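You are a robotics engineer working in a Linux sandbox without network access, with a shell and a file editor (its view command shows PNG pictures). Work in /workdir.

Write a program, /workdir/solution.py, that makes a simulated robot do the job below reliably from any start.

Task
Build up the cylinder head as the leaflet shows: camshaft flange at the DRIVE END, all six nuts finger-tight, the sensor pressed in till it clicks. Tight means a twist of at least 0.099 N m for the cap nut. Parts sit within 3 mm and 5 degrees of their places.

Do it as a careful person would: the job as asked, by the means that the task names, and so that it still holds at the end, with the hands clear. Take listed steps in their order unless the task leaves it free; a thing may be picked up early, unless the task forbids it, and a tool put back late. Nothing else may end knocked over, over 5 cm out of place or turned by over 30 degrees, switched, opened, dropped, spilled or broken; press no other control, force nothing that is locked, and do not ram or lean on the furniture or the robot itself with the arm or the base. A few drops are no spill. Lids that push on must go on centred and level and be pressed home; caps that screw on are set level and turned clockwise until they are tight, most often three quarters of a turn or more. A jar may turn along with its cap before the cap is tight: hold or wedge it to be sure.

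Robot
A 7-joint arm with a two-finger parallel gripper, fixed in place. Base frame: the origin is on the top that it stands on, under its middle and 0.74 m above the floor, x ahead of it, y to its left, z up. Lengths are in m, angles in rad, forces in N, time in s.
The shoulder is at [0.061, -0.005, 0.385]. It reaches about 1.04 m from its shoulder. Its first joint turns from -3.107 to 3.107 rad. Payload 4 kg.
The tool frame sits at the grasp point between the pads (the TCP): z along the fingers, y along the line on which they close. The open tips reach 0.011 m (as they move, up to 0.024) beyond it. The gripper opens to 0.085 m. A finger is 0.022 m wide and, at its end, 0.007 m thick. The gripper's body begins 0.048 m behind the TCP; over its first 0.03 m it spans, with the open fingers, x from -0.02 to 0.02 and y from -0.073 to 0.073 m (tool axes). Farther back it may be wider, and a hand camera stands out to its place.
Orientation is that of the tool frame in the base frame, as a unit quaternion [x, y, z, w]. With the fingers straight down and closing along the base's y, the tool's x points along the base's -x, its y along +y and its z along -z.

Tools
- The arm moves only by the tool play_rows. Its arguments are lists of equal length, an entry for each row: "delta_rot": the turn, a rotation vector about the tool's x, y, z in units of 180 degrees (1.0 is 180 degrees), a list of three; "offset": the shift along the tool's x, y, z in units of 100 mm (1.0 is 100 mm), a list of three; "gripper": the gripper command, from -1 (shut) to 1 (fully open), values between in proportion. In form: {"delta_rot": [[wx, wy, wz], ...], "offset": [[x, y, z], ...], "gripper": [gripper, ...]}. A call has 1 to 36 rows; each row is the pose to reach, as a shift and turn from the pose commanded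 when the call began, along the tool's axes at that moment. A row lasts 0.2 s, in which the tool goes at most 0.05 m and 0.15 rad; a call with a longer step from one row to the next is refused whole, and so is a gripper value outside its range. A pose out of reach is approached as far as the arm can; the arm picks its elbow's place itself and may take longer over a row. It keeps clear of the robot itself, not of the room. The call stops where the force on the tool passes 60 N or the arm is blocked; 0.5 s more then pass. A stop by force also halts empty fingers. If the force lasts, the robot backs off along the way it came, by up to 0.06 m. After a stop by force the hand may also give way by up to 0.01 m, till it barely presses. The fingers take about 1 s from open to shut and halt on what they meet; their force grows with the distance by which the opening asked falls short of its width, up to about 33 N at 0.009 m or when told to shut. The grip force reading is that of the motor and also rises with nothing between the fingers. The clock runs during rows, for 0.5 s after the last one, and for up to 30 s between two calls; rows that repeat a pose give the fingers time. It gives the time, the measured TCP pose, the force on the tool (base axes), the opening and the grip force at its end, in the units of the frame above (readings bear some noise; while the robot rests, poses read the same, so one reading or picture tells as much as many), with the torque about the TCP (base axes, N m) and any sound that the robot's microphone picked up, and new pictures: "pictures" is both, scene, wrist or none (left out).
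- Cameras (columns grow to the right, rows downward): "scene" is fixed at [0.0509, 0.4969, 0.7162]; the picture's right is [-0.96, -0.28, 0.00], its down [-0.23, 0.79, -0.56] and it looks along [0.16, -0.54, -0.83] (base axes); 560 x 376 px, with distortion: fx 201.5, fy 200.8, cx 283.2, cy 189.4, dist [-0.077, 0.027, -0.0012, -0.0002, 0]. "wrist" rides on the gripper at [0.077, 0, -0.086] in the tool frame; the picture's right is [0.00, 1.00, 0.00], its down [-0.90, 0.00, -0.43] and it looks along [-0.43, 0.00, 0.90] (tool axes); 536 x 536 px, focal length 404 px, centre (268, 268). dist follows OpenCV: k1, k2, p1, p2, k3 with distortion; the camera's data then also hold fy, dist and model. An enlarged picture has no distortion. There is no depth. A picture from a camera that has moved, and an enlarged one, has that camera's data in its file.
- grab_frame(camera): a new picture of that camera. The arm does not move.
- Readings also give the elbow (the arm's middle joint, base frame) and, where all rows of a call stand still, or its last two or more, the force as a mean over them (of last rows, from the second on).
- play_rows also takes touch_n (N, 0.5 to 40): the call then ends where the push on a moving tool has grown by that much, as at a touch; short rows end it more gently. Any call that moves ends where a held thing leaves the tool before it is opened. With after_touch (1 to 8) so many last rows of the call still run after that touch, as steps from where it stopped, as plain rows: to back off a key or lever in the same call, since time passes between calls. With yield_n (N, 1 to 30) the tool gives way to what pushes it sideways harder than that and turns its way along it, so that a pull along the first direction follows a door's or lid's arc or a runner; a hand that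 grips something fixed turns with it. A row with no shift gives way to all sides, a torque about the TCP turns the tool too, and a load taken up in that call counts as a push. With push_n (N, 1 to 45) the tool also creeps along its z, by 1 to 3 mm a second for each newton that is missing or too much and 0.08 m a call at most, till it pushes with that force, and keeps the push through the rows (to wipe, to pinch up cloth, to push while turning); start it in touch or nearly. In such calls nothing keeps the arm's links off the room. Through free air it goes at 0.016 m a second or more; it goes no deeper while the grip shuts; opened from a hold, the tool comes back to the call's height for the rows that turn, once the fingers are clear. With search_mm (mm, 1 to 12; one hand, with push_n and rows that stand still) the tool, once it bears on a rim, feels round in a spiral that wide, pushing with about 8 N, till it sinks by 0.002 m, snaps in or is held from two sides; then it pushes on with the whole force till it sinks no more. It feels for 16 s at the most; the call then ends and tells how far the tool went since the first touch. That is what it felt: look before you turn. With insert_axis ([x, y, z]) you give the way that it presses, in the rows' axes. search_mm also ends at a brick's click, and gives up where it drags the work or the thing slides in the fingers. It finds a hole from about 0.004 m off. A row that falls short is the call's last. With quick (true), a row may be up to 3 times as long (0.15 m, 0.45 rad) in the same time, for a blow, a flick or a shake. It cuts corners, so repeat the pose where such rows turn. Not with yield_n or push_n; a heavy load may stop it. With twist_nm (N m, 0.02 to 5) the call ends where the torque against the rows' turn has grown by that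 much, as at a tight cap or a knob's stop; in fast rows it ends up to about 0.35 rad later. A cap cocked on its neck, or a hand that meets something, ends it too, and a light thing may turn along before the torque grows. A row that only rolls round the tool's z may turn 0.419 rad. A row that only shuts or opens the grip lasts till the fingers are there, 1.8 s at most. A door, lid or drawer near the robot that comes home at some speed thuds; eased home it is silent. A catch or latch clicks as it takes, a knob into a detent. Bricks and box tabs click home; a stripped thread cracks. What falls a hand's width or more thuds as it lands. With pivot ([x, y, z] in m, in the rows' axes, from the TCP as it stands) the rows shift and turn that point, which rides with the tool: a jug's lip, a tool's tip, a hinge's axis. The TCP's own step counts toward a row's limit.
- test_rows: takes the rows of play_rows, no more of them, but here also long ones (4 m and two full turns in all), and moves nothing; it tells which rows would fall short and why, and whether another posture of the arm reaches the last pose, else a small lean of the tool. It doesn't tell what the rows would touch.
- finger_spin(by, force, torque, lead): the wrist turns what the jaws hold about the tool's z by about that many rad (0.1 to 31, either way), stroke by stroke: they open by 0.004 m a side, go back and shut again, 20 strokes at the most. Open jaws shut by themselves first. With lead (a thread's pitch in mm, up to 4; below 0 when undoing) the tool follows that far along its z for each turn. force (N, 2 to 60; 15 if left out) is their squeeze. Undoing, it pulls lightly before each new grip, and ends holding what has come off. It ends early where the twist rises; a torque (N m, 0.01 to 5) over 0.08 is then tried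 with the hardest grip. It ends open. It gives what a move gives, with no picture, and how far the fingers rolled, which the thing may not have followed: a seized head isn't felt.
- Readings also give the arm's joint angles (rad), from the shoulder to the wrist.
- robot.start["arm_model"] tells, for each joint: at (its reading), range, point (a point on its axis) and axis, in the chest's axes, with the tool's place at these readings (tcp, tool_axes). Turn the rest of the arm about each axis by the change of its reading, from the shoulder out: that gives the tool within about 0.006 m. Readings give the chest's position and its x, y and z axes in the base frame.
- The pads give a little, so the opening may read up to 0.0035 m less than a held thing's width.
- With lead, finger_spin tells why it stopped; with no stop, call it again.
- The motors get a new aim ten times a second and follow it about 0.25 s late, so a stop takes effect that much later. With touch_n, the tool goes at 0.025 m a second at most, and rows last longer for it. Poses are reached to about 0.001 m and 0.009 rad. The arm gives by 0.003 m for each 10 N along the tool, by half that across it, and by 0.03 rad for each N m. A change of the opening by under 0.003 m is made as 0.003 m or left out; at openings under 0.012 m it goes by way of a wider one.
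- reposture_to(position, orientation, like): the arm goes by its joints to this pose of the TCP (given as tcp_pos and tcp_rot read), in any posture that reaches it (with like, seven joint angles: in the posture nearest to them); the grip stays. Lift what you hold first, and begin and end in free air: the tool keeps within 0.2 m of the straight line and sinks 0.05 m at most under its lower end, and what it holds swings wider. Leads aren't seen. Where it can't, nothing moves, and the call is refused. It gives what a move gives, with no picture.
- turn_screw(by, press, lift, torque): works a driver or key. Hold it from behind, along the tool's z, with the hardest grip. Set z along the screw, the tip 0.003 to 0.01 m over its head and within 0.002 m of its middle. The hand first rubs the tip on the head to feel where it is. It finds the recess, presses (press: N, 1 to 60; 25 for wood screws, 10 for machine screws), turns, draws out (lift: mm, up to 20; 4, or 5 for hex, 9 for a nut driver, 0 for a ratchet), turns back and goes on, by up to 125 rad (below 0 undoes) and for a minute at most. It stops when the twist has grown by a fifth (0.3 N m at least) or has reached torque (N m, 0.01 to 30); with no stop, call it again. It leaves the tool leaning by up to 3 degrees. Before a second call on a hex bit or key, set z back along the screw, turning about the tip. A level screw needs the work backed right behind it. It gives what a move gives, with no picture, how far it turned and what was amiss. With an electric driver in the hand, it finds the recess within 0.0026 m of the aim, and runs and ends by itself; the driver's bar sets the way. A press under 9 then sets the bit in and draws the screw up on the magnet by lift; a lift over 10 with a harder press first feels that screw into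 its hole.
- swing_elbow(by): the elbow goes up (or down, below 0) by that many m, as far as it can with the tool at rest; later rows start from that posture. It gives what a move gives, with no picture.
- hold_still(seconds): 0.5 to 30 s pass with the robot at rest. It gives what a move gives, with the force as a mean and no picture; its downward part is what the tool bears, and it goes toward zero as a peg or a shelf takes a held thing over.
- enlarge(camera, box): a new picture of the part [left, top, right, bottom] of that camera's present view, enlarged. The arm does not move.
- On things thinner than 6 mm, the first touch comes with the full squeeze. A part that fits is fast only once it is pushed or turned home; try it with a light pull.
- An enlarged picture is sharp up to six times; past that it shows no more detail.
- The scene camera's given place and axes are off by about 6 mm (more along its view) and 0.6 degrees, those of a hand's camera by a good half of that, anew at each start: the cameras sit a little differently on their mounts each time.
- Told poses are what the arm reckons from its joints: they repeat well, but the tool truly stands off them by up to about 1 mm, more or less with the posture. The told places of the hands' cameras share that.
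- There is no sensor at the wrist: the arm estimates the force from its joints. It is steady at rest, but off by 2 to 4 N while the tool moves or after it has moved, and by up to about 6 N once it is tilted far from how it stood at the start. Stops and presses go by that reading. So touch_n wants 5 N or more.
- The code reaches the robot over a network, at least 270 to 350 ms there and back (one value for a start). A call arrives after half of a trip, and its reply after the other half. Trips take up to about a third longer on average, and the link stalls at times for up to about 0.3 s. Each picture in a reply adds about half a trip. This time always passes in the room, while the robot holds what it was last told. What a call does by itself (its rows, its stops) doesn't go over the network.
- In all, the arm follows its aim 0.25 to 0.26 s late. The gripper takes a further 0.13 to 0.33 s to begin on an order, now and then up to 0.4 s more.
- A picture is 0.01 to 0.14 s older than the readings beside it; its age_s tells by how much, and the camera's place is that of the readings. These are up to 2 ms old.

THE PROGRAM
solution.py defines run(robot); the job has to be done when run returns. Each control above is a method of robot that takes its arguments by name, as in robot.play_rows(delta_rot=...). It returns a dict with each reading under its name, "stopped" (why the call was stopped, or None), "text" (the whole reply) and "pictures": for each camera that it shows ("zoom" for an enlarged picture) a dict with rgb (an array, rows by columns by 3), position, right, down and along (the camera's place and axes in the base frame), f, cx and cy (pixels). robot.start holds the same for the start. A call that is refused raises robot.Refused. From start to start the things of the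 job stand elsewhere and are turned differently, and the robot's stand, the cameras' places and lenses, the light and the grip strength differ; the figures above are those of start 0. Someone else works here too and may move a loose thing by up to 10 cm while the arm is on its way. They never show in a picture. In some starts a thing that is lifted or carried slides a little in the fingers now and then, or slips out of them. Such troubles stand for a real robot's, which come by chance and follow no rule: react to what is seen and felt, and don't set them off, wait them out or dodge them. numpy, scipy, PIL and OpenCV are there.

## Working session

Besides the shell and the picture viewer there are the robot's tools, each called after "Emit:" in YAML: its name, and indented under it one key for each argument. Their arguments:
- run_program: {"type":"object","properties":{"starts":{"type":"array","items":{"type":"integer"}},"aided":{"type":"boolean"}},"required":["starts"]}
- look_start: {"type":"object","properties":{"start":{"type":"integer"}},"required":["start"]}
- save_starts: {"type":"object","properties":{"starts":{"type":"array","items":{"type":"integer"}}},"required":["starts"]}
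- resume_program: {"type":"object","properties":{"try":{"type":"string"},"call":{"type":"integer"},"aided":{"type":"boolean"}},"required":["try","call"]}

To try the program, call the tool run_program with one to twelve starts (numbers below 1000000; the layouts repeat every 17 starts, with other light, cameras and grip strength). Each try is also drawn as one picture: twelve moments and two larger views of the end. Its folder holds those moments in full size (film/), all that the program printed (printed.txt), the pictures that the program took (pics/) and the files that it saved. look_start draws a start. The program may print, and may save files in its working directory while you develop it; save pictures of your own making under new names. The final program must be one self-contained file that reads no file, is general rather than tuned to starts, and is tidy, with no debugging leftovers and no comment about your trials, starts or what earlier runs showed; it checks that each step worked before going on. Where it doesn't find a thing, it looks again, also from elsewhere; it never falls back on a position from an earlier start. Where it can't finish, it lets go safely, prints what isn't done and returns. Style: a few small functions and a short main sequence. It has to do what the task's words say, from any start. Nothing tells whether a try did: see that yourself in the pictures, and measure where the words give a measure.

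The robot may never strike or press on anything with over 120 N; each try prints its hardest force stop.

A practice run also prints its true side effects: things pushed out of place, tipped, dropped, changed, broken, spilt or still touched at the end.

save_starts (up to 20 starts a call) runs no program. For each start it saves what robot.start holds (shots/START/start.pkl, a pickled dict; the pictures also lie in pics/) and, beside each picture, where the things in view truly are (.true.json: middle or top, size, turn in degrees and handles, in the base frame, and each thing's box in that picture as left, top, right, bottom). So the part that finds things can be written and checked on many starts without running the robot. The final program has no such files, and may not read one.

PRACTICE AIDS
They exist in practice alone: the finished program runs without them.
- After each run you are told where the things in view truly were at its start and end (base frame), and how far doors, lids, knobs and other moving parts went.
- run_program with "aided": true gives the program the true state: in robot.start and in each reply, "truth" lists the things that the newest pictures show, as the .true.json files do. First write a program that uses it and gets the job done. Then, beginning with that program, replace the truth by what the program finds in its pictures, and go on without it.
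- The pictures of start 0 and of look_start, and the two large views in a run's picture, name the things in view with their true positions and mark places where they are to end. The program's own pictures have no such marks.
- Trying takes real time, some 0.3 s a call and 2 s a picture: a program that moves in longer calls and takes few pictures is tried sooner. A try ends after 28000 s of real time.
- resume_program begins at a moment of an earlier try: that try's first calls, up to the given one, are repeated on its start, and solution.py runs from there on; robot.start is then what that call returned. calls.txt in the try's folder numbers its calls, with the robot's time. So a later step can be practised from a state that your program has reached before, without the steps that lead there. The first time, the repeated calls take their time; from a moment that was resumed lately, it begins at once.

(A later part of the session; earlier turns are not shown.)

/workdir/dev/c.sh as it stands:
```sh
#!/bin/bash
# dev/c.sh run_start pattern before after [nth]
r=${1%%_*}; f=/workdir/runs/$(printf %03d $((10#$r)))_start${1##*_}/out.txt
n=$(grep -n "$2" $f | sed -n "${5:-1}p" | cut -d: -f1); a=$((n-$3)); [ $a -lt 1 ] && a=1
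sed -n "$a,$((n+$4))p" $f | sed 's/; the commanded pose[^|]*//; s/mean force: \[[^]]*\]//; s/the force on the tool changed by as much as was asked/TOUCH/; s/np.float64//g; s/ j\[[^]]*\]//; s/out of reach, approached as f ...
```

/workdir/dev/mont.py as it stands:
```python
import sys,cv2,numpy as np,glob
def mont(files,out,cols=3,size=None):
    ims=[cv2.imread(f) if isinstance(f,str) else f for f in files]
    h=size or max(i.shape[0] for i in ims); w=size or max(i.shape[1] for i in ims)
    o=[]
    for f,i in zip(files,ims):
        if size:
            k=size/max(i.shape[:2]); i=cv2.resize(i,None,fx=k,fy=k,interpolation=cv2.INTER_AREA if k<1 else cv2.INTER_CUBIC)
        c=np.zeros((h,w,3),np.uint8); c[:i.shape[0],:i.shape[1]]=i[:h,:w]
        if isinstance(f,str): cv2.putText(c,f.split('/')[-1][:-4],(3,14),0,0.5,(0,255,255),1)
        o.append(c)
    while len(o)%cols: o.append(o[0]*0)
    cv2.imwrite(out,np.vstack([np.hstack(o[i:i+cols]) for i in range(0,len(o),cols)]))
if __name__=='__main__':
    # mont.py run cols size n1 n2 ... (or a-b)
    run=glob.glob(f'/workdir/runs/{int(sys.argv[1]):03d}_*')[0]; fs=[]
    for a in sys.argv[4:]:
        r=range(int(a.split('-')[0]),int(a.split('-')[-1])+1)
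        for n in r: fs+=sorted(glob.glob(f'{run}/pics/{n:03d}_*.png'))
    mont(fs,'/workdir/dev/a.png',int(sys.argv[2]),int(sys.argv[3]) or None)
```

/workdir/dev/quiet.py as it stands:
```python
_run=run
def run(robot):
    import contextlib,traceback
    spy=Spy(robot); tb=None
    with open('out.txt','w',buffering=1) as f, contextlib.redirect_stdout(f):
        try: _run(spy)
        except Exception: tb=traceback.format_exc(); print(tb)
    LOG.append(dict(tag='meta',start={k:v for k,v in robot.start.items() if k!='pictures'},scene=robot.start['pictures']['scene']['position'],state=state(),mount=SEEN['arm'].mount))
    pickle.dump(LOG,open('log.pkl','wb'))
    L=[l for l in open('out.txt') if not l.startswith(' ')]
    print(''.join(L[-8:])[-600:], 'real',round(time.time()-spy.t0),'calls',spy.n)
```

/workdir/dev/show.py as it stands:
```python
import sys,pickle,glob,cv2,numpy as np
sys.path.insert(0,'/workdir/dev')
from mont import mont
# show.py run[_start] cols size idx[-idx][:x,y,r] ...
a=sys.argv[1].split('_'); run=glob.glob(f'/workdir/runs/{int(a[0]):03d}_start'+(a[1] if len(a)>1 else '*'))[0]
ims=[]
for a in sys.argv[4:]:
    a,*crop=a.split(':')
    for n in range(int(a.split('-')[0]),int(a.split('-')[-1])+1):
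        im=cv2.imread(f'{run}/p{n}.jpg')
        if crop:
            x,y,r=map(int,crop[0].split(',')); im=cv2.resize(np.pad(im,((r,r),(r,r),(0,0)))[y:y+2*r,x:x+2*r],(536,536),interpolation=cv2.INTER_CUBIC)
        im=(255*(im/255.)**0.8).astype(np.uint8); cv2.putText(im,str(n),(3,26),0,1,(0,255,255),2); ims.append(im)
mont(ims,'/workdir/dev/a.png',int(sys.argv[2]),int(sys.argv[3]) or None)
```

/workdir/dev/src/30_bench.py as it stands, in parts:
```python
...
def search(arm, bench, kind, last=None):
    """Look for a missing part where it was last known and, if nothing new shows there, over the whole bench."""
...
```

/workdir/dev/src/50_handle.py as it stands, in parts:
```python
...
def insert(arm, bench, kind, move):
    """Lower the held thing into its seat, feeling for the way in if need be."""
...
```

```bash
cd /workdir && W=190 dev/c.sh 38_103 'putting it down' 30 30
```

```text
  [55] move<insert  n1 t130 H[-110.2,-0.4,144.6] L8 F[0,1,0] w30.7 e1 
  [56] feel<insert touch_n=6 n3 t132 H[-109.5,-0.7,121.7] L8 F[0,2,0] w30.7 e1 stopped in row 3: TOUCH
  [57] grip<let_go  n1 t134 H[-109.5,-0.6,121.7] L8 F[-1,1,0] w41.6 e1 
  [58] move<let_go  n2 t135 H[-109.4,-0.5,177.4] L8 F[0,0,-2] w41.6 e0 
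  [59] pic 20 inspect
 seated tappet 0.6
  [60] travel<view_spot  n12 t139 H[-189.4,-124.2,244.9] L13 F[-2,1,-1] w84.8 e2 
  [61] pic 21 view_spot
  [62] travel<view_spot  n10 t142 H[125.8,-106.7,242.6] L25 F[-1,1,0] w84.8 e0 
  [63] pic 22 view_spot
 ends camshaft q1 [-20,-118,35] ax[100,-7,0] s0.38
 plan camshaft q1 [-20,-118,35] ax[100,-7,0] s0.34 c15 w21 True True
  [64] travel<approach  n10 t149 H[-42.9,-121.8,101.4] L23 F[-2,0,0] w37.6 e-5 
  [65] pic 23 approach
 locate camshaft q1 [-20,-119,35] ax[100,-7,0] s0.36 d[0,0,0,0,0,1]
  [66] move<grasp  n1 t151 H[-37.2,-127.8,83.4] L23 F[-3,-1,1] w37.6 e-5 
  [67] feel<grasp touch_n=8 n3 t153 H[-36.9,-127.1,59.1] L23 F[-2,0,0] w37.6 e-5 
  [68] feel<grasp touch_n=8 n2 t154 H[-37.5,-121.9,46.2] L23 F[-2,0,1] w37.6 e-5 
  [69] grip<grasp  n1 t155 H[-37.6,-122.2,45.9] L23 F[-1,1,1] w25.7 e-5 
  [70] grip<grasp  n1 t157 H[-37.6,-122.1,45.8] L23 F[-2,1,1] w29.0 e-5 
  [71] move<grasp  n1 t158 H[-42.2,-121.6,45.7] L22 F[-2,5,-1] w29.0 e-5 
  [72] grip<grasp  n1 t160 H[-42.8,-122.3,46.7] L23 F[-1,4,0] w21.1 e-5 
  [73] feel<grasp touch_n=25 n1 t161 H[-44.3,-120.7,51.3] L23 F[-1,0,-11] w21.1 e-5 
  [74] travel<carry  n15 t165 H[-22.5,-0.6,210.6] L0 F[-1,1,-10] w21.1 e-3 
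  [75] pic 24 insert
 held [-12,-5,-21]
  [76] move<insert  n1 t166 H[-21.6,0.5,198.5] L0 F[-2,2,-10] w21.1 e-3 
  [77] feel<insert touch_n=6 n6 t170 H[-21.6,-0.1,149.3] L0 F[-2,-1,-7] w21.1 e-3 stopped in row 6: TOUCH
  [78] push<insert push_n=10 search_mm=4 n2 t177 H[30.8,-14.9,177.3] L2 F[11,30,-34] w22.4 e-3  | the tool went since the first touch: [0.0147, 0.0523, 0.0281] | stops so far: 1, the hardest
  [79] move<insert  n1 t178 H[-17.2,11.5,194.9] L4 F[-2,1,-11] w21.1 e-3 stops so far: 2, the hardest at 678 N | stopped in row 1: the force on the tool passed its limit at 60 N (the reading
stopped in row 1: the force on the tool passed its limit at 60 N (the readings are from after the stop)
  [80] travel<carry  n32 t186 H[-403.5,-126.1,63.9] L22 F[-2,1,-11] w21.1 e-2 stops so far: 2, the hardest at 678 N
  [81] feel<set_aside touch_n=6 n3 t187 H[-402.9,-125.6,54.6] L22 F[-2,1,-9] w21.1 e-2 stops so far: 2, the hardest at 678 N | stopped in row 2: TOUCH
  [82] grip<let_go  n1 t193 H[-403.5,-125.5,53.3] L22 F[-1,1,-5] w21.5 e-2  | stops so far: 2, the hardest at 678 N
  [83] move<let_go  n2 t194 H[-400.8,-126.2,106.6] L22 F[-2,1,-12] w21.5 e-2 stops so far: 2, the hardest at 678 N
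  [84] travel<view_spot  n17 t201 H[-502.9,-26.5,248.3] L25 F[0,2,-13] w21.5 e2 stops so far: 2, the hardest at 678 N
  [85] pic 25 view_spot
  [86] travel<view_spot  n11 t204 H[-234.4,-189.2,260.9] L26 F[-1,-1,0] w85.1 e1 heard: thud, thud, thud | stops so far: 2, the hardest at 678 N
  [87] pic 26 view_spot
 ends camshaft q1 [-377,-127,45] ax[-85,53,-2] s0.12
the camshaft is not where it was; trying again
  [88] feel<fit_part touch_n=25 n6 t209 H[-235.4,-188.8,315.9] L26 F[0,2,-1] w85.1 e0 stops so far: 2, the hardest at 678 N
  [89] travel<view_spot  n6 t212 H[-293.8,-100.9,310.8] L26 F[-2,1,0] w85.1 e-3 stops so far: 2, the hardest at 678 N
  [90] pic 27 view_spot
  [91] travel<view_spot  n7 t214 H[-442.9,-106.6,310.5] L26 F[-1,0,-1] w85.1 e2 stops so far: 2, the hardest at 678 N
  [92] pic 28 view_spot
  [93] travel<view_spot  n6 t217 H[-369.1,-162.8,309.8] L25 F[-2,-1,0] w85.1 e2 stops so far: 2, the hardest at 678 N
  [94] pic 29 view_spot
 find camshaft: 
 find camshaft: 
 find camshaft: 
  [95] travel<view_spot  n11 t250 H[-420.8,125.6,294.1] L0 F[-2,1,1] w85.1 e-3 stops so far: 2, the hardest at 678 N
  [96] pic 30 view_spot
  [97] travel<view_spot  n7 t254 H[-501.4,36.6,309.2] L25 F[-1,0,-1] w85.1 e-3 stops so far: 2, the hardest at 678 N
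  [98] pic 31 view_spot
  [99] travel<view_spot  n13 t258 H[-294.7,-135.0,308.5] L13 F[-3,1,0] w85.1 e1 stops so far: 2, the hardest at 678 N
  [100] pic 32 view_spot
  [101] travel<view_spot  n8 t261 H[-41.6,-160.0,308.9] L25 F[-3,2,1] w85.1 e-0 stops so far: 2, the hardest at 678 N
  [102] pic 33 view_spot
  [103] travel<view_spot  n8 t264 H[208.1,-149.7,309.2] L26 F[-1,1,0] w85.1 e-1 stops so far: 2, the hardest at 678 N
  [104] pic 34 view_spot
```

```bash
cd /workdir && ls runs/038_start103 runs/038_start103/* | head -60; cat dev/c.sh; cat dev/build.sh
```

```text
runs/038_start103/calls.txt
runs/038_start103/film.png
runs/038_start103/log.pkl
runs/038_start103/out.txt
runs/038_start103/p0.jpg
runs/038_start103/p1.jpg
runs/038_start103/p10.jpg
runs/038_start103/p11.jpg
runs/038_start103/p12.jpg
runs/038_start103/p13.jpg
runs/038_start103/p14.jpg
runs/038_start103/p15.jpg
runs/038_start103/p16.jpg
runs/038_start103/p17.jpg
runs/038_start103/p18.jpg
runs/038_start103/p19.jpg
runs/038_start103/p2.jpg
runs/038_start103/p20.jpg
runs/038_start103/p21.jpg
runs/038_start103/p22.jpg
runs/038_start103/p23.jpg
runs/038_start103/p24.jpg
runs/038_start103/p25.jpg
runs/038_start103/p26.jpg
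runs/038_start103/p27.jpg
runs/038_start103/p28.jpg
runs/038_start103/p29.jpg
runs/038_start103/p3.jpg
runs/038_start103/p30.jpg
runs/038_start103/p31.jpg
runs/038_start103/p32.jpg
runs/038_start103/p33.jpg
runs/038_start103/p34.jpg
runs/038_start103/p35.jpg
runs/038_start103/p36.jpg
runs/038_start103/p37.jpg
runs/038_start103/p38.jpg
runs/038_start103/p39.jpg
runs/038_start103/p4.jpg
runs/038_start103/p40.jpg
runs/038_start103/p41.jpg
runs/038_start103/p42.jpg
runs/038_start103/p43.jpg
runs/038_start103/p44.jpg
runs/038_start103/p45.jpg
runs/038_start103/p46.jpg
runs/038_start103/p47.jpg
runs/038_start103/p48.jpg
runs/038_start103/p49.jpg
runs/038_start103/p5.jpg
runs/038_start103/p50.jpg
runs/038_start103/p51.jpg
runs/038_start103/p52.jpg
runs/038_start103/p53.jpg
runs/038_start103/p54.jpg
runs/038_start103/p55.jpg
runs/038_start103/p56.jpg
runs/038_start103/p57.jpg
runs/038_start103/p58.jpg
runs/038_start103/p59.jpg
#!/bin/bash
# dev/c.sh run_start pattern before after [nth]
r=${1%%_*}; f=/workdir/runs/$(printf %03d $((10#$r)))_start${1##*_}/out.txt
n=$(grep -n "$2" $f | sed -n "${5:-1}p" | cut -d: -f1); a=$((n-$3)); [ $a -lt 1 ] && a=1
sed -n "$a,$((n+$4))p" $f | sed 's/; the commanded pose[^|]*//; s/mean force: \[[^]]*\]//; s/the force on the tool changed by as much as was asked/TOUCH/; s/np.float64//g; s/ j\[[^]]*\]//; s/out of reach, approached as far as the arm can/OOR/' | cut -c1-${W:-140}
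#!/bin/bash
cd /workdir; cat dev/src/*.py > solution.py
if [ -n "$1" ]; then cat dev/debug.py "$@" dev/quiet.py >> solution.py; fi
python3 -m py_compile solution.py && wc -l solution.py
```

```bash
cd /workdir && grep -n '\[7[6-9]\]' runs/038_start103/out.txt | cut -c1-700; cat dev/src/50_handle.py
```

```text
99:  [76] move<insert  n1 t166 H[-21.6,0.5,198.5] L0 F[-2,2,-10] w21.1 e-3 j[0.1,0.5,0.7] 
100:  [77] feel<insert touch_n=6 n6 t170 H[-21.6,-0.1,149.3] L0 F[-2,-1,-7] w21.1 e-3 j[0.2,0.3,0.6] stopped in row 6: the force on the tool changed by as much as was asked; the commanded pose now lies on the row's line, as far along as the tool got
101:  [78] push<insert push_n=10 search_mm=4 n2 t177 H[30.8,-14.9,177.3] L2 F[11,30,-34] w22.4 e-3 j[0.2,0.4,0.4] mean force: [-1.49, -1.46, 0.53] | the tool went since the first touch: [0.0147, 0.0523, 0.0281] | stops so far: 1, the hardest at 678 N | stopped in row 2: the force on the tool passed its limit at 678 N (the readings are from after the stop); the commanded pose is now the measured one
102:  [79] move<insert  n1 t178 H[-17.2,11.5,194.9] L4 F[-2,1,-11] w21.1 e-3 j[0.2,0.6,0.5] stops so far: 2, the hardest at 678 N | stopped in row 1: the force on the tool passed its limit at 60 N (the readings are from after the stop); the commanded pose is now the measured one
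# ---------------------------------------------------------------- handling parts

def look_at(bench, thing, views):
    """The thing's pose in these pictures, near where it is thought to be."""
    kind, obstacles = thing.kind, bench.screens(thing.kind, thing)
    seen = [locate(thing, views, obstacles, 0.007 if kind is CAMSHAFT else 0.004)]
    if kind is TAPPET and not thing.fallen:
        seen.append(locate(thing.flipped(), views, obstacles, 0.004))
    if kind is not CAMSHAFT:
        seen += find(kind, views, bench.area(thing.pose.pos, 0.05, 0.05, thing.floor), obstacles, 1, [thing.quarters])
    best = max(seen, key=lambda other: other.score - 4 * np.linalg.norm(other.pose.pos - thing.pose.pos))
    if not best.plausible or overlaps(best, solids([other for other in bench.fitted if other.kind is kind])):
        bench.empty_places.append(thing.pose.pos)
        raise Lost(f"the {kind.name} is not where it was", thing)
    return max(best.twins(), key=lambda twin: np.trace(twin.rot @ thing.pose.rot.T))


def see_both_ends(arm, bench, camshaft):
    views = view_spots(arm, bench, camshaft.pose([-0.17 * Z, 0.17 * Z]), 0.32)
    return right_way_round(camshaft, views, bench.obstacles(camshaft))


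def see_face(arm, bench, tappet, views):
    """Settle which way up a standing tappet is, from other sides if need be; tells whether the hand has moved."""
    disc = disc_shows(tappet, views, bench.obstacles(tappet))
    glare = disc is None and len(views) == 1
    if glare:
        views += view_spot(arm, bench, tappet.pose.pos, 0.25, 3)
        disc = disc_shows(tappet, views, bench.obstacles(tappet))
    if disc == (tappet.quarters == 2):
        tappet.pose = tappet.flipped().pose
    return glare


def approach(arm, bench, thing, seat):
    """Bring the open hand over a thing, looking and planning anew till the plan fits what is seen."""
    views = view_spot(arm, bench, thing.pose.pos, 0.28, 3) if thing.fallen or thing.quarters == ON_END else []
    if views:
        thing.pose = look_at(bench, thing, views)
    if thing.kind is CAMSHAFT:
        seen = see_both_ends(arm, bench, thing)
        if seen.score < 1.3 * CAMSHAFT.least_score:
            raise Lost("the camshaft is not where it was", thing)
        thing.pose = seen.pose
    for _ in range(5):
        move = plan(arm, bench, thing, seat)
        arm.opening = move.opening
        planned = thing.pose @ move.hold
        travel(arm, bench, planned.raised(HOVER))
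        if move.width == 0:
            return move
        latest = views + [arm.look()]
        thing.pose = look_at(bench, thing, latest)
        if thing.kind is TAPPET and not thing.fallen and see_face(arm, bench, thing, latest):
            views = latest[1:]
            continue
        tool = thing.pose @ move.hold
        room = pose_costs(arm, [planned, tool], hand_boxes(move.opening), bench.upright_obstacles(thing))
        if row_length(planned, tool, 0.006) < 1 and room[1] < room[0] + 10:
            return move
    raise Mishap(f"the {thing.kind.name} shows differently at each look")


def closed_well(kind, move, width):
    """Whether the fingers have halted at a width that suits the move; for a mere shift, a skew grip will do."""
    least = move.width - 0.0036 if move.exact else 0.015 if kind is SENSOR else 0.7 * move.width
    return least < width < move.width + (0.002 if move.final else 0.0045)


def grasp(arm, bench, thing, move):
    """Close the fingers on a thing; on the camshaft they slide off its middle journal into the gap beside it."""
    along = thing.pose.rot[:, 2] * (thing.kind is CAMSHAFT)
    tool = (thing.pose @ move.hold).shifted(0.005 * along * (thing.pose.pos[2] < DECK_Z))
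    astride = tool.shifted(-0.015 * tool.rot[2, 1] * tool.rot[:, 1])
    arm.move(astride.raised(HOVER - 0.015))
    bench.failed_grasps.append(tool)
    if (arm.feel(astride.raised(0.015), 8) or arm.feel(tool, 8)) and arm.pose.pos[2] > tool.pos[2] + 0.002:
        raise Lost(f"the fingers met something above the {thing.kind.name}", thing)
    arm.grip(0)
    for slide in (0.007, 0.003, 0.003, 0.003):
        if thing.kind is CAMSHAFT and 0.023 < arm.width < 0.028:
            arm.grip(0.029)
            arm.move(arm.aim.shifted(-slide * along))
            arm.grip(0)
    gripped = closed_well(thing.kind, move, arm.width)
    move.width = min(move.width, arm.width + 0.001)
    moving = np.concatenate([hand_boxes(move.width), move.hold.inverse().carry(thing.kind.solid)])
    if not gripped or arm.feel(way_out(bench, arm.aim.raised(0.008), moving, thing), 25):
        let_go(arm, thing.kind, move.opening)
        raise Lost(f"the {thing.kind.name} did not come up with the fingers", thing)
    bench.failed_grasps.pop()


def shove(arm, thing, move):
    """Push a thing along the bench with the shut fingertips."""
    arm.feel(thing.pose @ move.hold, 8)
    end = (move.goal @ move.hold).shifted(0.012 * unit(move.goal.pos - thing.pose.pos))
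    arm.feel(end.at_height(arm.aim.pos[2]), 18)
    thing.pose = move.goal.shifted((arm.aim.pos - end.pos) * [1, 1, 0])
    arm.move(arm.aim.raised(HOVER))


def carry(arm, bench, kind, move, goal):
    """Take the held thing to `goal`."""
    travel(arm, bench, goal @ move.hold, move.hold.inverse().carry(kind.solid), 0.025 if kind is CAMSHAFT else 0.047)
    if not holding(arm, move):
        raise Mishap(f"the {kind.name} has left the fingers")


def holding(arm, move):
    return arm.width > move.width - 0.005 and "left the tool" not in arm.reply["text"]


def correct_hold(arm, bench, kind, move, view):
    """See how the held thing really sits between the pads, for it may have slid."""
    tool = arm.pose
    held = Thing(kind, tool @ move.hold.inverse())
    for shifts, slides, pitches in (([0], (0, 3, 6), [0]), ((-6, -3, 0, 3, 6), (-3, 0, 3, 6), (-0.2, 0, 0.2))):
        starts = [np.r_[x / 1000 * X - slide / 1000 * tool.rot[2], pitch * Y]
                  for x, slide, pitch in itertools.product(shifts, slides, pitches)]
        seen = likeliest(fit(held, [view], bench.obstacles(), HELD_DOUBT, tool.rot, start) for start in starts)
        if seen.score > kind.held_score:
            break
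    if seen.score < 0.6 * kind.held_score:
        raise Mishap(f"the {kind.name} sits badly in the fingers")
    move.hold = seen.pose.inverse() @ tool


def let_go(arm, kind, opening):
    """Open the fingers, on the camshaft till they are clear of its lobes, and rise."""
    arm.grip(0.06 if kind is CAMSHAFT else min(opening, 0.085))
    arm.move(arm.aim.raised(HOVER))


def set_aside(arm, bench, kind, move):
    """Put the held thing down on the bench."""
    carry(arm, bench, kind, move, move.goal.raised(0.025))
    arm.feel((move.goal @ move.hold).raised(-0.004))
    bench.loose.insert(0, Thing(kind, arm.pose @ move.hold.inverse()))


def head_shift(bench, view):
    """How the head's pose, as this picture has it, differs from that of the survey."""
    return fit(Thing(HEAD, bench.head), [view], bench.obstacles(), HEAD_DOUBT).pose @ bench.head.inverse()


def insert(arm, bench, kind, move):
    """Lower the held thing into its seat, feeling for the way in if need be."""
    carry(arm, bench, kind, move, move.goal.raised(kind.entry + 0.02))
    for _ in range(3):
        view = arm.look()
        correct_hold(arm, bench, kind, move, view)
        tool = head_shift(bench, view) @ move.goal @ move.hold
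        arm.move(tool.raised(kind.entry + 0.008))
        arm.feel(tool.raised(-0.003))
        if arm.pose.pos[2] > tool.pos[2] + kind.slack:
            arm.push(10, search_mm=4)
        if arm.pose.pos[2] < tool.pos[2] + kind.slack:
            return
        arm.move(arm.aim.at_height(tool.pos[2] + kind.entry + 0.02))
    raise Mishap(f"the {kind.name} does not go in")


def inspect(arm, bench, kind, seat, most=0.0018):
    """The seat as seen and the part's height above it. A part that sits askew or higher than `most` is loose again."""
    view, obstacles = arm.look(), bench.obstacles()
    seat = head_shift(bench, view) @ seat
    seen = likeliest(fit(Thing(kind, seat.raised(height) @ spun(yaw)), [view], obstacles, SEATED_DOUBT)
                     for height in np.arange(0, most, 0.0025) for yaw in {0, kind.yaw_span / 3, -kind.yaw_span / 3})
    askew, height = best_fit(seen, [view], obstacles), seen.pose.pos[2] - seat.pos[2]
    if askew.plausible and seen.score > 0.75 * askew.score and height < most:
        return seat, height
    if not askew.plausible:
        raise Lost(f"the {kind.name} is not in its place", seen)
    bench.loose.insert(0, askew)
    raise Loose(f"the {kind.name} is not home")
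```

```bash
cd /workdir && python3 dev/show.py 38_103 3 520 20 21 22 23 24 25 && cat dev/skip2.py
```

```text
_steps=steps
def steps():
    S=list(_steps())
    return [S[i] for i in (0,1,8,10,18)]
```

View /workdir/dev/a.png

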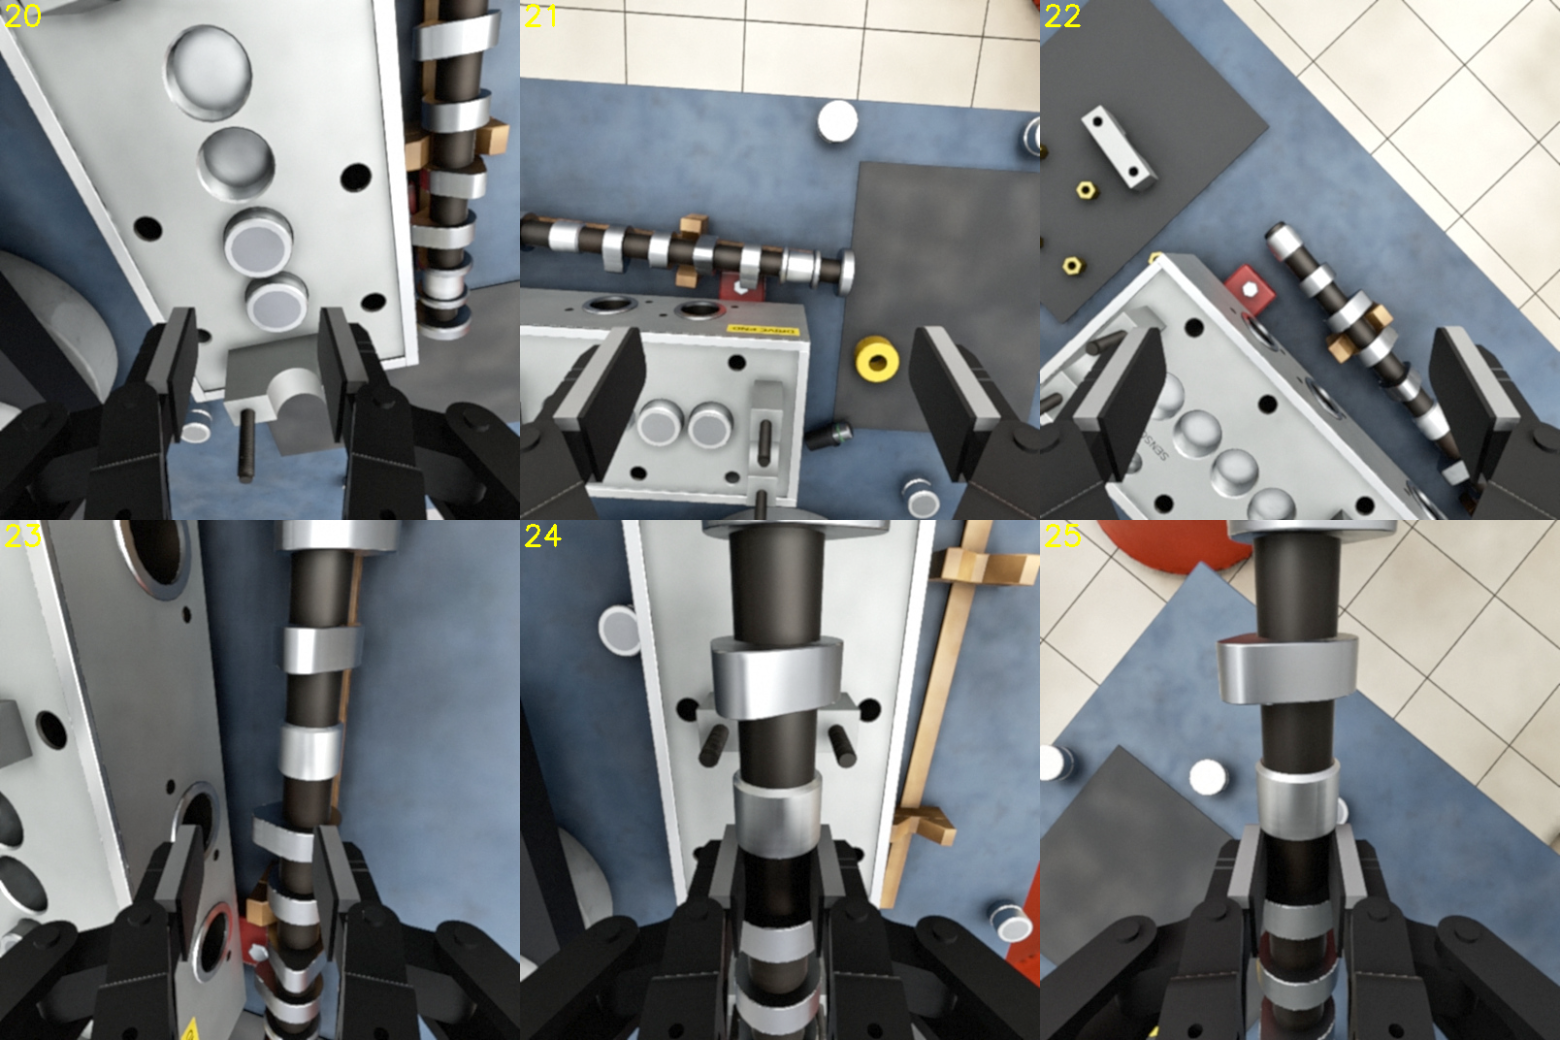

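```bash
cd /workdir && python3 - <<'E'
import glob,re
rows=[]
for f in sorted(glob.glob('runs/0[23]*_start*/out.txt')):
    L=open(f).read().split('\n')
    cam=False
    for i,l in enumerate(L):
        if l.startswith(' plan '): cam='camshaft' in l
        if cam and ('feel<insert' in l or 'push<insert' in l):
            held=[x for x in L[max(0,i-4):i] if x.startswith(' held')]
            m=re.search(r'(\w+)<insert.*H\[([^\]]*)\] L(\d+) F\[([^\]]*)\] w([\d.]+)',l)
            w=re.search(r'first touch: (\[[^\]]*\])',l)
            rows.append((f[5:-8].replace('_start','_'),m.group(1),m.group(2),m.group(3),m.group(4),held[-1][6:] if held else '',w.group(1) if w else ''))
print(len(rows))
for i,r in enumerate(rows):
    if r[1]=='push' or (i+1<len(rows) and rows[i+1][1]=='push'): print(*r)
import numpy as np
z=[float(r[2].split(',')[2]) for r in rows if r[1]=='feel']
print(np.sort(z))
E
cat dev/src/20_arm.py
```

```text
75
027_16 feel -22.4,-0.4,146.4 1 0,1,-12 camshaft 0.39 [ 0.1 -0.2 -0.2 -0.2 13.1  0.3] 
027_16 push -22.4,-0.4,143.9 1 -2,2,-4 camshaft 0.39 [ 0.1 -0.2 -0.2 -0.2 13.1  0.3] [0.0, -0.0004, 0.0001]
028_17 feel -22.5,-0.5,149.1 0 -2,2,-8 camshaft 0.41 [-1.   0.2  0.3  0.3  9.1  3.6] 
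028_17 push -21.6,0.4,144.4 1 0,-2,-8 camshaft 0.41 [-1.   0.2  0.3  0.3  9.1  3.6] [-0.0005, 0.001, 0.0002]
036_71 feel -20.5,-0.5,181.3 1 -2,-2,-12 [-12,0,-22] 
036_71 push -22.3,-0.3,144.2 0 1,-2,-12 [-12,0,-22] [-0.0003, -0.0014, -0.0111]
036_75 feel -20.9,-0.1,154.6 1 0,0,-11 [-13,0,-22] 
036_75 push -21.9,0.2,144.5 0 6,2,-4 [-13,0,-22] [-0.0005, -0.0003, -0.0016]
038_103 feel -21.6,-0.1,149.3 0 -2,-1,-7 [-12,-5,-21] 
038_103 push 30.8,-14.9,177.3 2 11,30,-34 [-12,-5,-21] [0.0147, 0.0523, 0.0281]
[141.6 143.2 143.2 143.5 143.7 143.8 143.8 144.  144.  144.1 144.2 144.2
 144.2 144.2 144.2 144.3 144.3 144.3 144.4 144.4 144.4 144.5 144.5 144.5
 144.5 144.5 144.6 144.6 144.6 144.6 144.6 144.6 144.6 144.7 144.7 144.7
 144.8 144.8 144.9 144.9 144.9 144.9 145.  145.  145.1 145.1 145.2 145.2
 145.2 145.3 145.4 145.5 145.7 145.8 146.  146.1 146.3 146.4 146.4 146.4
 146.7 146.8 147.  147.2 147.7 149.1 149.3 150.2 154.6 181.3]
# ---------------------------------------------------------------- the arm

class Arm:
    """Absolute moves and pictures on top of the robot's controls."""

    def __init__(self, robot):
        self.robot, self.reply = robot, robot.start
        self.shoulder = np.array(robot.start["chest position"]) + [*robot.start["arm_model"]["point"][0][:2], 0]
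        self.aim, self.opening, self.mount = self.pose, 0.085, np.zeros(6)
        self.clicked = False

    @property
    def pose(self):
        return Pose(self.reply["tcp_pos"], Rotation.from_quat(self.reply["tcp_rot"]).as_matrix())

    @property
    def width(self):
        return self.reply["width"]

    def call(self, control, **arguments):
        try:
            return getattr(self.robot, control)(**arguments)
        except self.robot.Refused as refusal:
            raise Mishap(f"{control} was refused: {refusal}") from refusal

    def look(self):
        return View(self.call("grab_frame", camera="wrist")["pictures"]["wrist"], self.pose, self.width, self.mount)

    def wrist(self, pose):
        """The way from the shoulder to the wrist."""
        return pose.pos - HAND_LENGTH * pose.rot[:, 2] - self.shoulder

    def strain(self, pose):
        """How near a pose takes the arm, elbow up, to its limits; infinite beyond them."""
        reach = self.wrist(pose)
        span = np.linalg.norm(reach)
        if not 0.25 < span < 0.725 or np.hypot(*reach[:2]) < 0.15:
            return np.inf
        bend = np.arccos((span ** 2 - UPPER_ARM ** 2 - FOREARM ** 2) / (2 * UPPER_ARM * FOREARM))
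        pitch = np.arccos(reach[2] / span) - np.arctan2(FOREARM * np.sin(bend), UPPER_ARM + FOREARM * np.cos(bend))
        hand = turn(-Y * (pitch + bend)) @ turn(-Z * heading(reach)) @ pose.rot
        swivel = np.arctan(hand[1, 2] / (hand[0, 2] + 1e-9)) if hand[2, 2] < 0.97 else 0.0
        last_joint = wrap(swivel - heading([hand[1, 1] + hand[0, 0], hand[1, 0] - hand[0, 1]]) + np.pi)
        roll = max(abs(self.polar(pose)[5]), abs(last_joint))
        eye = np.linalg.norm(self.shoulder + reach - self.robot.start["pictures"]["scene"]["position"])
        margins = np.array([(span - 0.25) / 0.06, (0.725 - span) / 0.03, (1.95 - angle_between(hand[2], Z)) / 0.2,
                            (2.9 - roll) / 0.4, (1.6 - heading(reach)) / 0.2, (eye - 0.1) / 0.06])
        sideways = (8 if hand[0, 2] > 0.25 else 50) * hand[1, 2] ** 2
        return np.inf if margins.min() < 0 else 3 * (np.clip(1 - margins, 0, 1) ** 2).sum() + 0.2 * roll + sideways

    def polar(self, pose):
        """A pose as bearing, radius, height, tilt (two numbers) and roll; roll 0 has the camera outward."""
        out = pose.pos - self.shoulder
        rot = turn(-Z * heading(out)) @ pose.rot
        hinge = np.cross(-Z, rot[:, 2])
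        tilt = hinge * np.arccos(np.clip(-rot[2, 2], -1, 1)) / max(np.linalg.norm(hinge), 1e-9)
        return np.r_[heading(out), np.hypot(*out[:2]), pose.pos[2], tilt[:2], heading((turn(-tilt) @ rot)[:, 0])]

    def from_polar(self, c):
        rot = turn(Z * c[0]) @ turn([c[3], c[4], 0]) @ pointing_down(c[5])
        return Pose(self.shoulder + c[1] * level(c[0]), rot).at_height(c[2])

    def arc(self, end, via=(), step=0.047):
        """Poses from here to `end`, round the robot or via evenly spaced points, never through the wrist's stop."""
        a, b = self.polar(self.aim), self.polar(end)
        a[5] -= 2 * np.pi * round((a[5] - self.reply["joint angles"][6]) / (2 * np.pi))
        places = np.array([a, *[self.polar(Pose(point, end.rot)) for point in via], b]).T[:2]
        for count in itertools.count(int(abs(b[5] - a[5]) / 0.15) + 1):
            track = np.linspace(a, b, count + 1).T
            track[:2] = [np.interp(np.linspace(0, len(via) + 1, count + 1), range(len(via) + 2), c) for c in places]
            poses = [self.from_polar(c) for c in track.T]
            if all(row_length(p, q, step) < 1 for p, q in zip(poses, poses[1:])):
                return [self.aim] + [self.within_reach(pose) for pose in poses[1:-1]] + [end]

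    def within_reach(self, pose):
        reach = self.wrist(pose) * [1, 1, 0]
        return pose.shifted(unit(reach) * np.clip(np.linalg.norm(reach), 0.28, 0.7) - reach)

    def play(self, rows, **options):
        """Pass through these poses; gives the reason for a stop, or None."""
        for i in range(0, len(rows), 36):
            steps, last = [self.aim.inverse() @ row for row in rows[i:i + 36]], rows[i:i + 36][-1]
            self.reply = self.call(
                "play_rows", delta_rot=[(turn_vector(s.rot) / np.pi).tolist() for s in steps],
                offset=[(s.pos * 10).tolist() for s in steps],
                gripper=[float(np.clip(self.opening / 0.0425 - 1, -1, 1))] * len(steps), **options)
            self.clicked |= "snap" in self.reply["text"] or "click" in self.reply["text"]
            stop = self.reply["stopped"] or ("out of reach" if "short by" in self.reply["text"] else None)
            if stop and "on the row's line" in self.reply["text"] and "touch_n" in options:
                way = unit(last.pos - self.aim.pos)
                self.aim = last.shifted(way * (way @ (self.pose.pos - last.pos)))
            elif stop or "push_n" in options or row_length(last, self.pose) > 0.1:
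                self.aim = self.pose
            else:
                self.aim = last.nudged(0.3 * difference(last, self.pose))
            if stop:
                return stop
        return None

    def move(self, *poses, step=0.047):
        """Go through free air, along straight lines from pose to pose."""
        stop = self.play(through([self.aim, *poses], step))
        if stop:
            raise Mishap(stop)

    def feel(self, pose, force=6):
        """Go straight towards a pose till something is touched; tells whether it was."""
        return bool(self.play(straight(self.aim, pose, 0.01), touch_n=force))

    def push(self, force, rows=2, **options):
        """Press straight down."""
        self.play([self.aim] * rows, push_n=force, insert_axis=(-self.aim.rot[2]).tolist(), **options)

    def grip(self, opening):
        self.opening = opening
        self.play([self.aim])

    def raise_elbow(self):
        """Bring the elbow back over the arm if it has drifted aside, towards the room's walls."""
        for _ in range(3):
            if abs(unit(np.cross(Z, self.wrist(self.pose))) @ (self.reply["elbow"] - self.shoulder)) > 0.09:
                self.reply = self.call("swing_elbow", by=0.2)
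                self.aim = self.pose

    @property
    def wrist_flipped(self):
        return abs(self.reply["joint angles"][4]) > 1.9 and self.reply["joint angles"][5] < 0

    def tool_at(self, joints):
        pose = Pose(self.shoulder)
        for angle, axis, length in zip(joints, (Z, Y, -Z, Y, -Z, Y, -Z), (0, UPPER_ARM, 0, FOREARM, 0, HAND_LENGTH, 0)):
            pose = pose @ Pose(rot=turn(axis * angle)) @ Pose(Z * length)
        return pose @ spun(np.pi)

    def unwind(self):
        """Rise clear of everything and go by the joints, in stages, to a plain posture."""
        self.play(straight(self.aim, self.aim.at_height(0.36)))
        plain = np.array([np.clip(self.polar(self.aim)[0], -1, 0.7), 0.15, 0, 1.6, 0, 1.3, 0])
        for stage in RANDOM.uniform(0.6, 1.5, 12):
            way = plain - self.reply["joint angles"]
            if np.abs(way).max() < 0.3:
                return
            joints = self.reply["joint angles"] + way * min(1, stage / np.abs(way).max())
            pose = self.tool_at(joints)
            with suppress(Mishap):
                self.reply = self.call("reposture_to", position=pose.pos.tolist(), like=joints.tolist(),
                                       orientation=Rotation.from_matrix(pose.rot).as_quat().tolist())
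            self.aim = self.pose


def difference(a, b):
    """The nudge that takes pose a to pose b."""
    return np.r_[b.pos - a.pos, turn_vector(b.rot @ a.rot.T)]


def row_length(a, b, step=0.047):
    """The way from one pose to another, in longest rows."""
    return max(np.linalg.norm(b.pos - a.pos) / step, np.linalg.norm(turn_vector(a.rot.T @ b.rot)) / 0.142)


def straight(start, end, step=0.04):
    """Rows along the straight line between two poses."""
    count = max(1, int(np.ceil(row_length(start, end, step))))
    return [start.nudged(difference(start, end) * i / count) for i in range(1, count + 1)]


def through(poses, step=0.047):
    return [row for a, b in zip(poses, poses[1:]) if a is not b for row in straight(a, b, step)]


def camera_on(target, distance, yaw, lean):
    """The tool pose that has `target` in the middle of the hand camera's picture."""
    rot = pointing_down(yaw, lean)
    return Pose(target - distance * rot @ turn(-Y * CAMERA_PITCH) @ Z - rot @ CAMERA_AT, rot)
```

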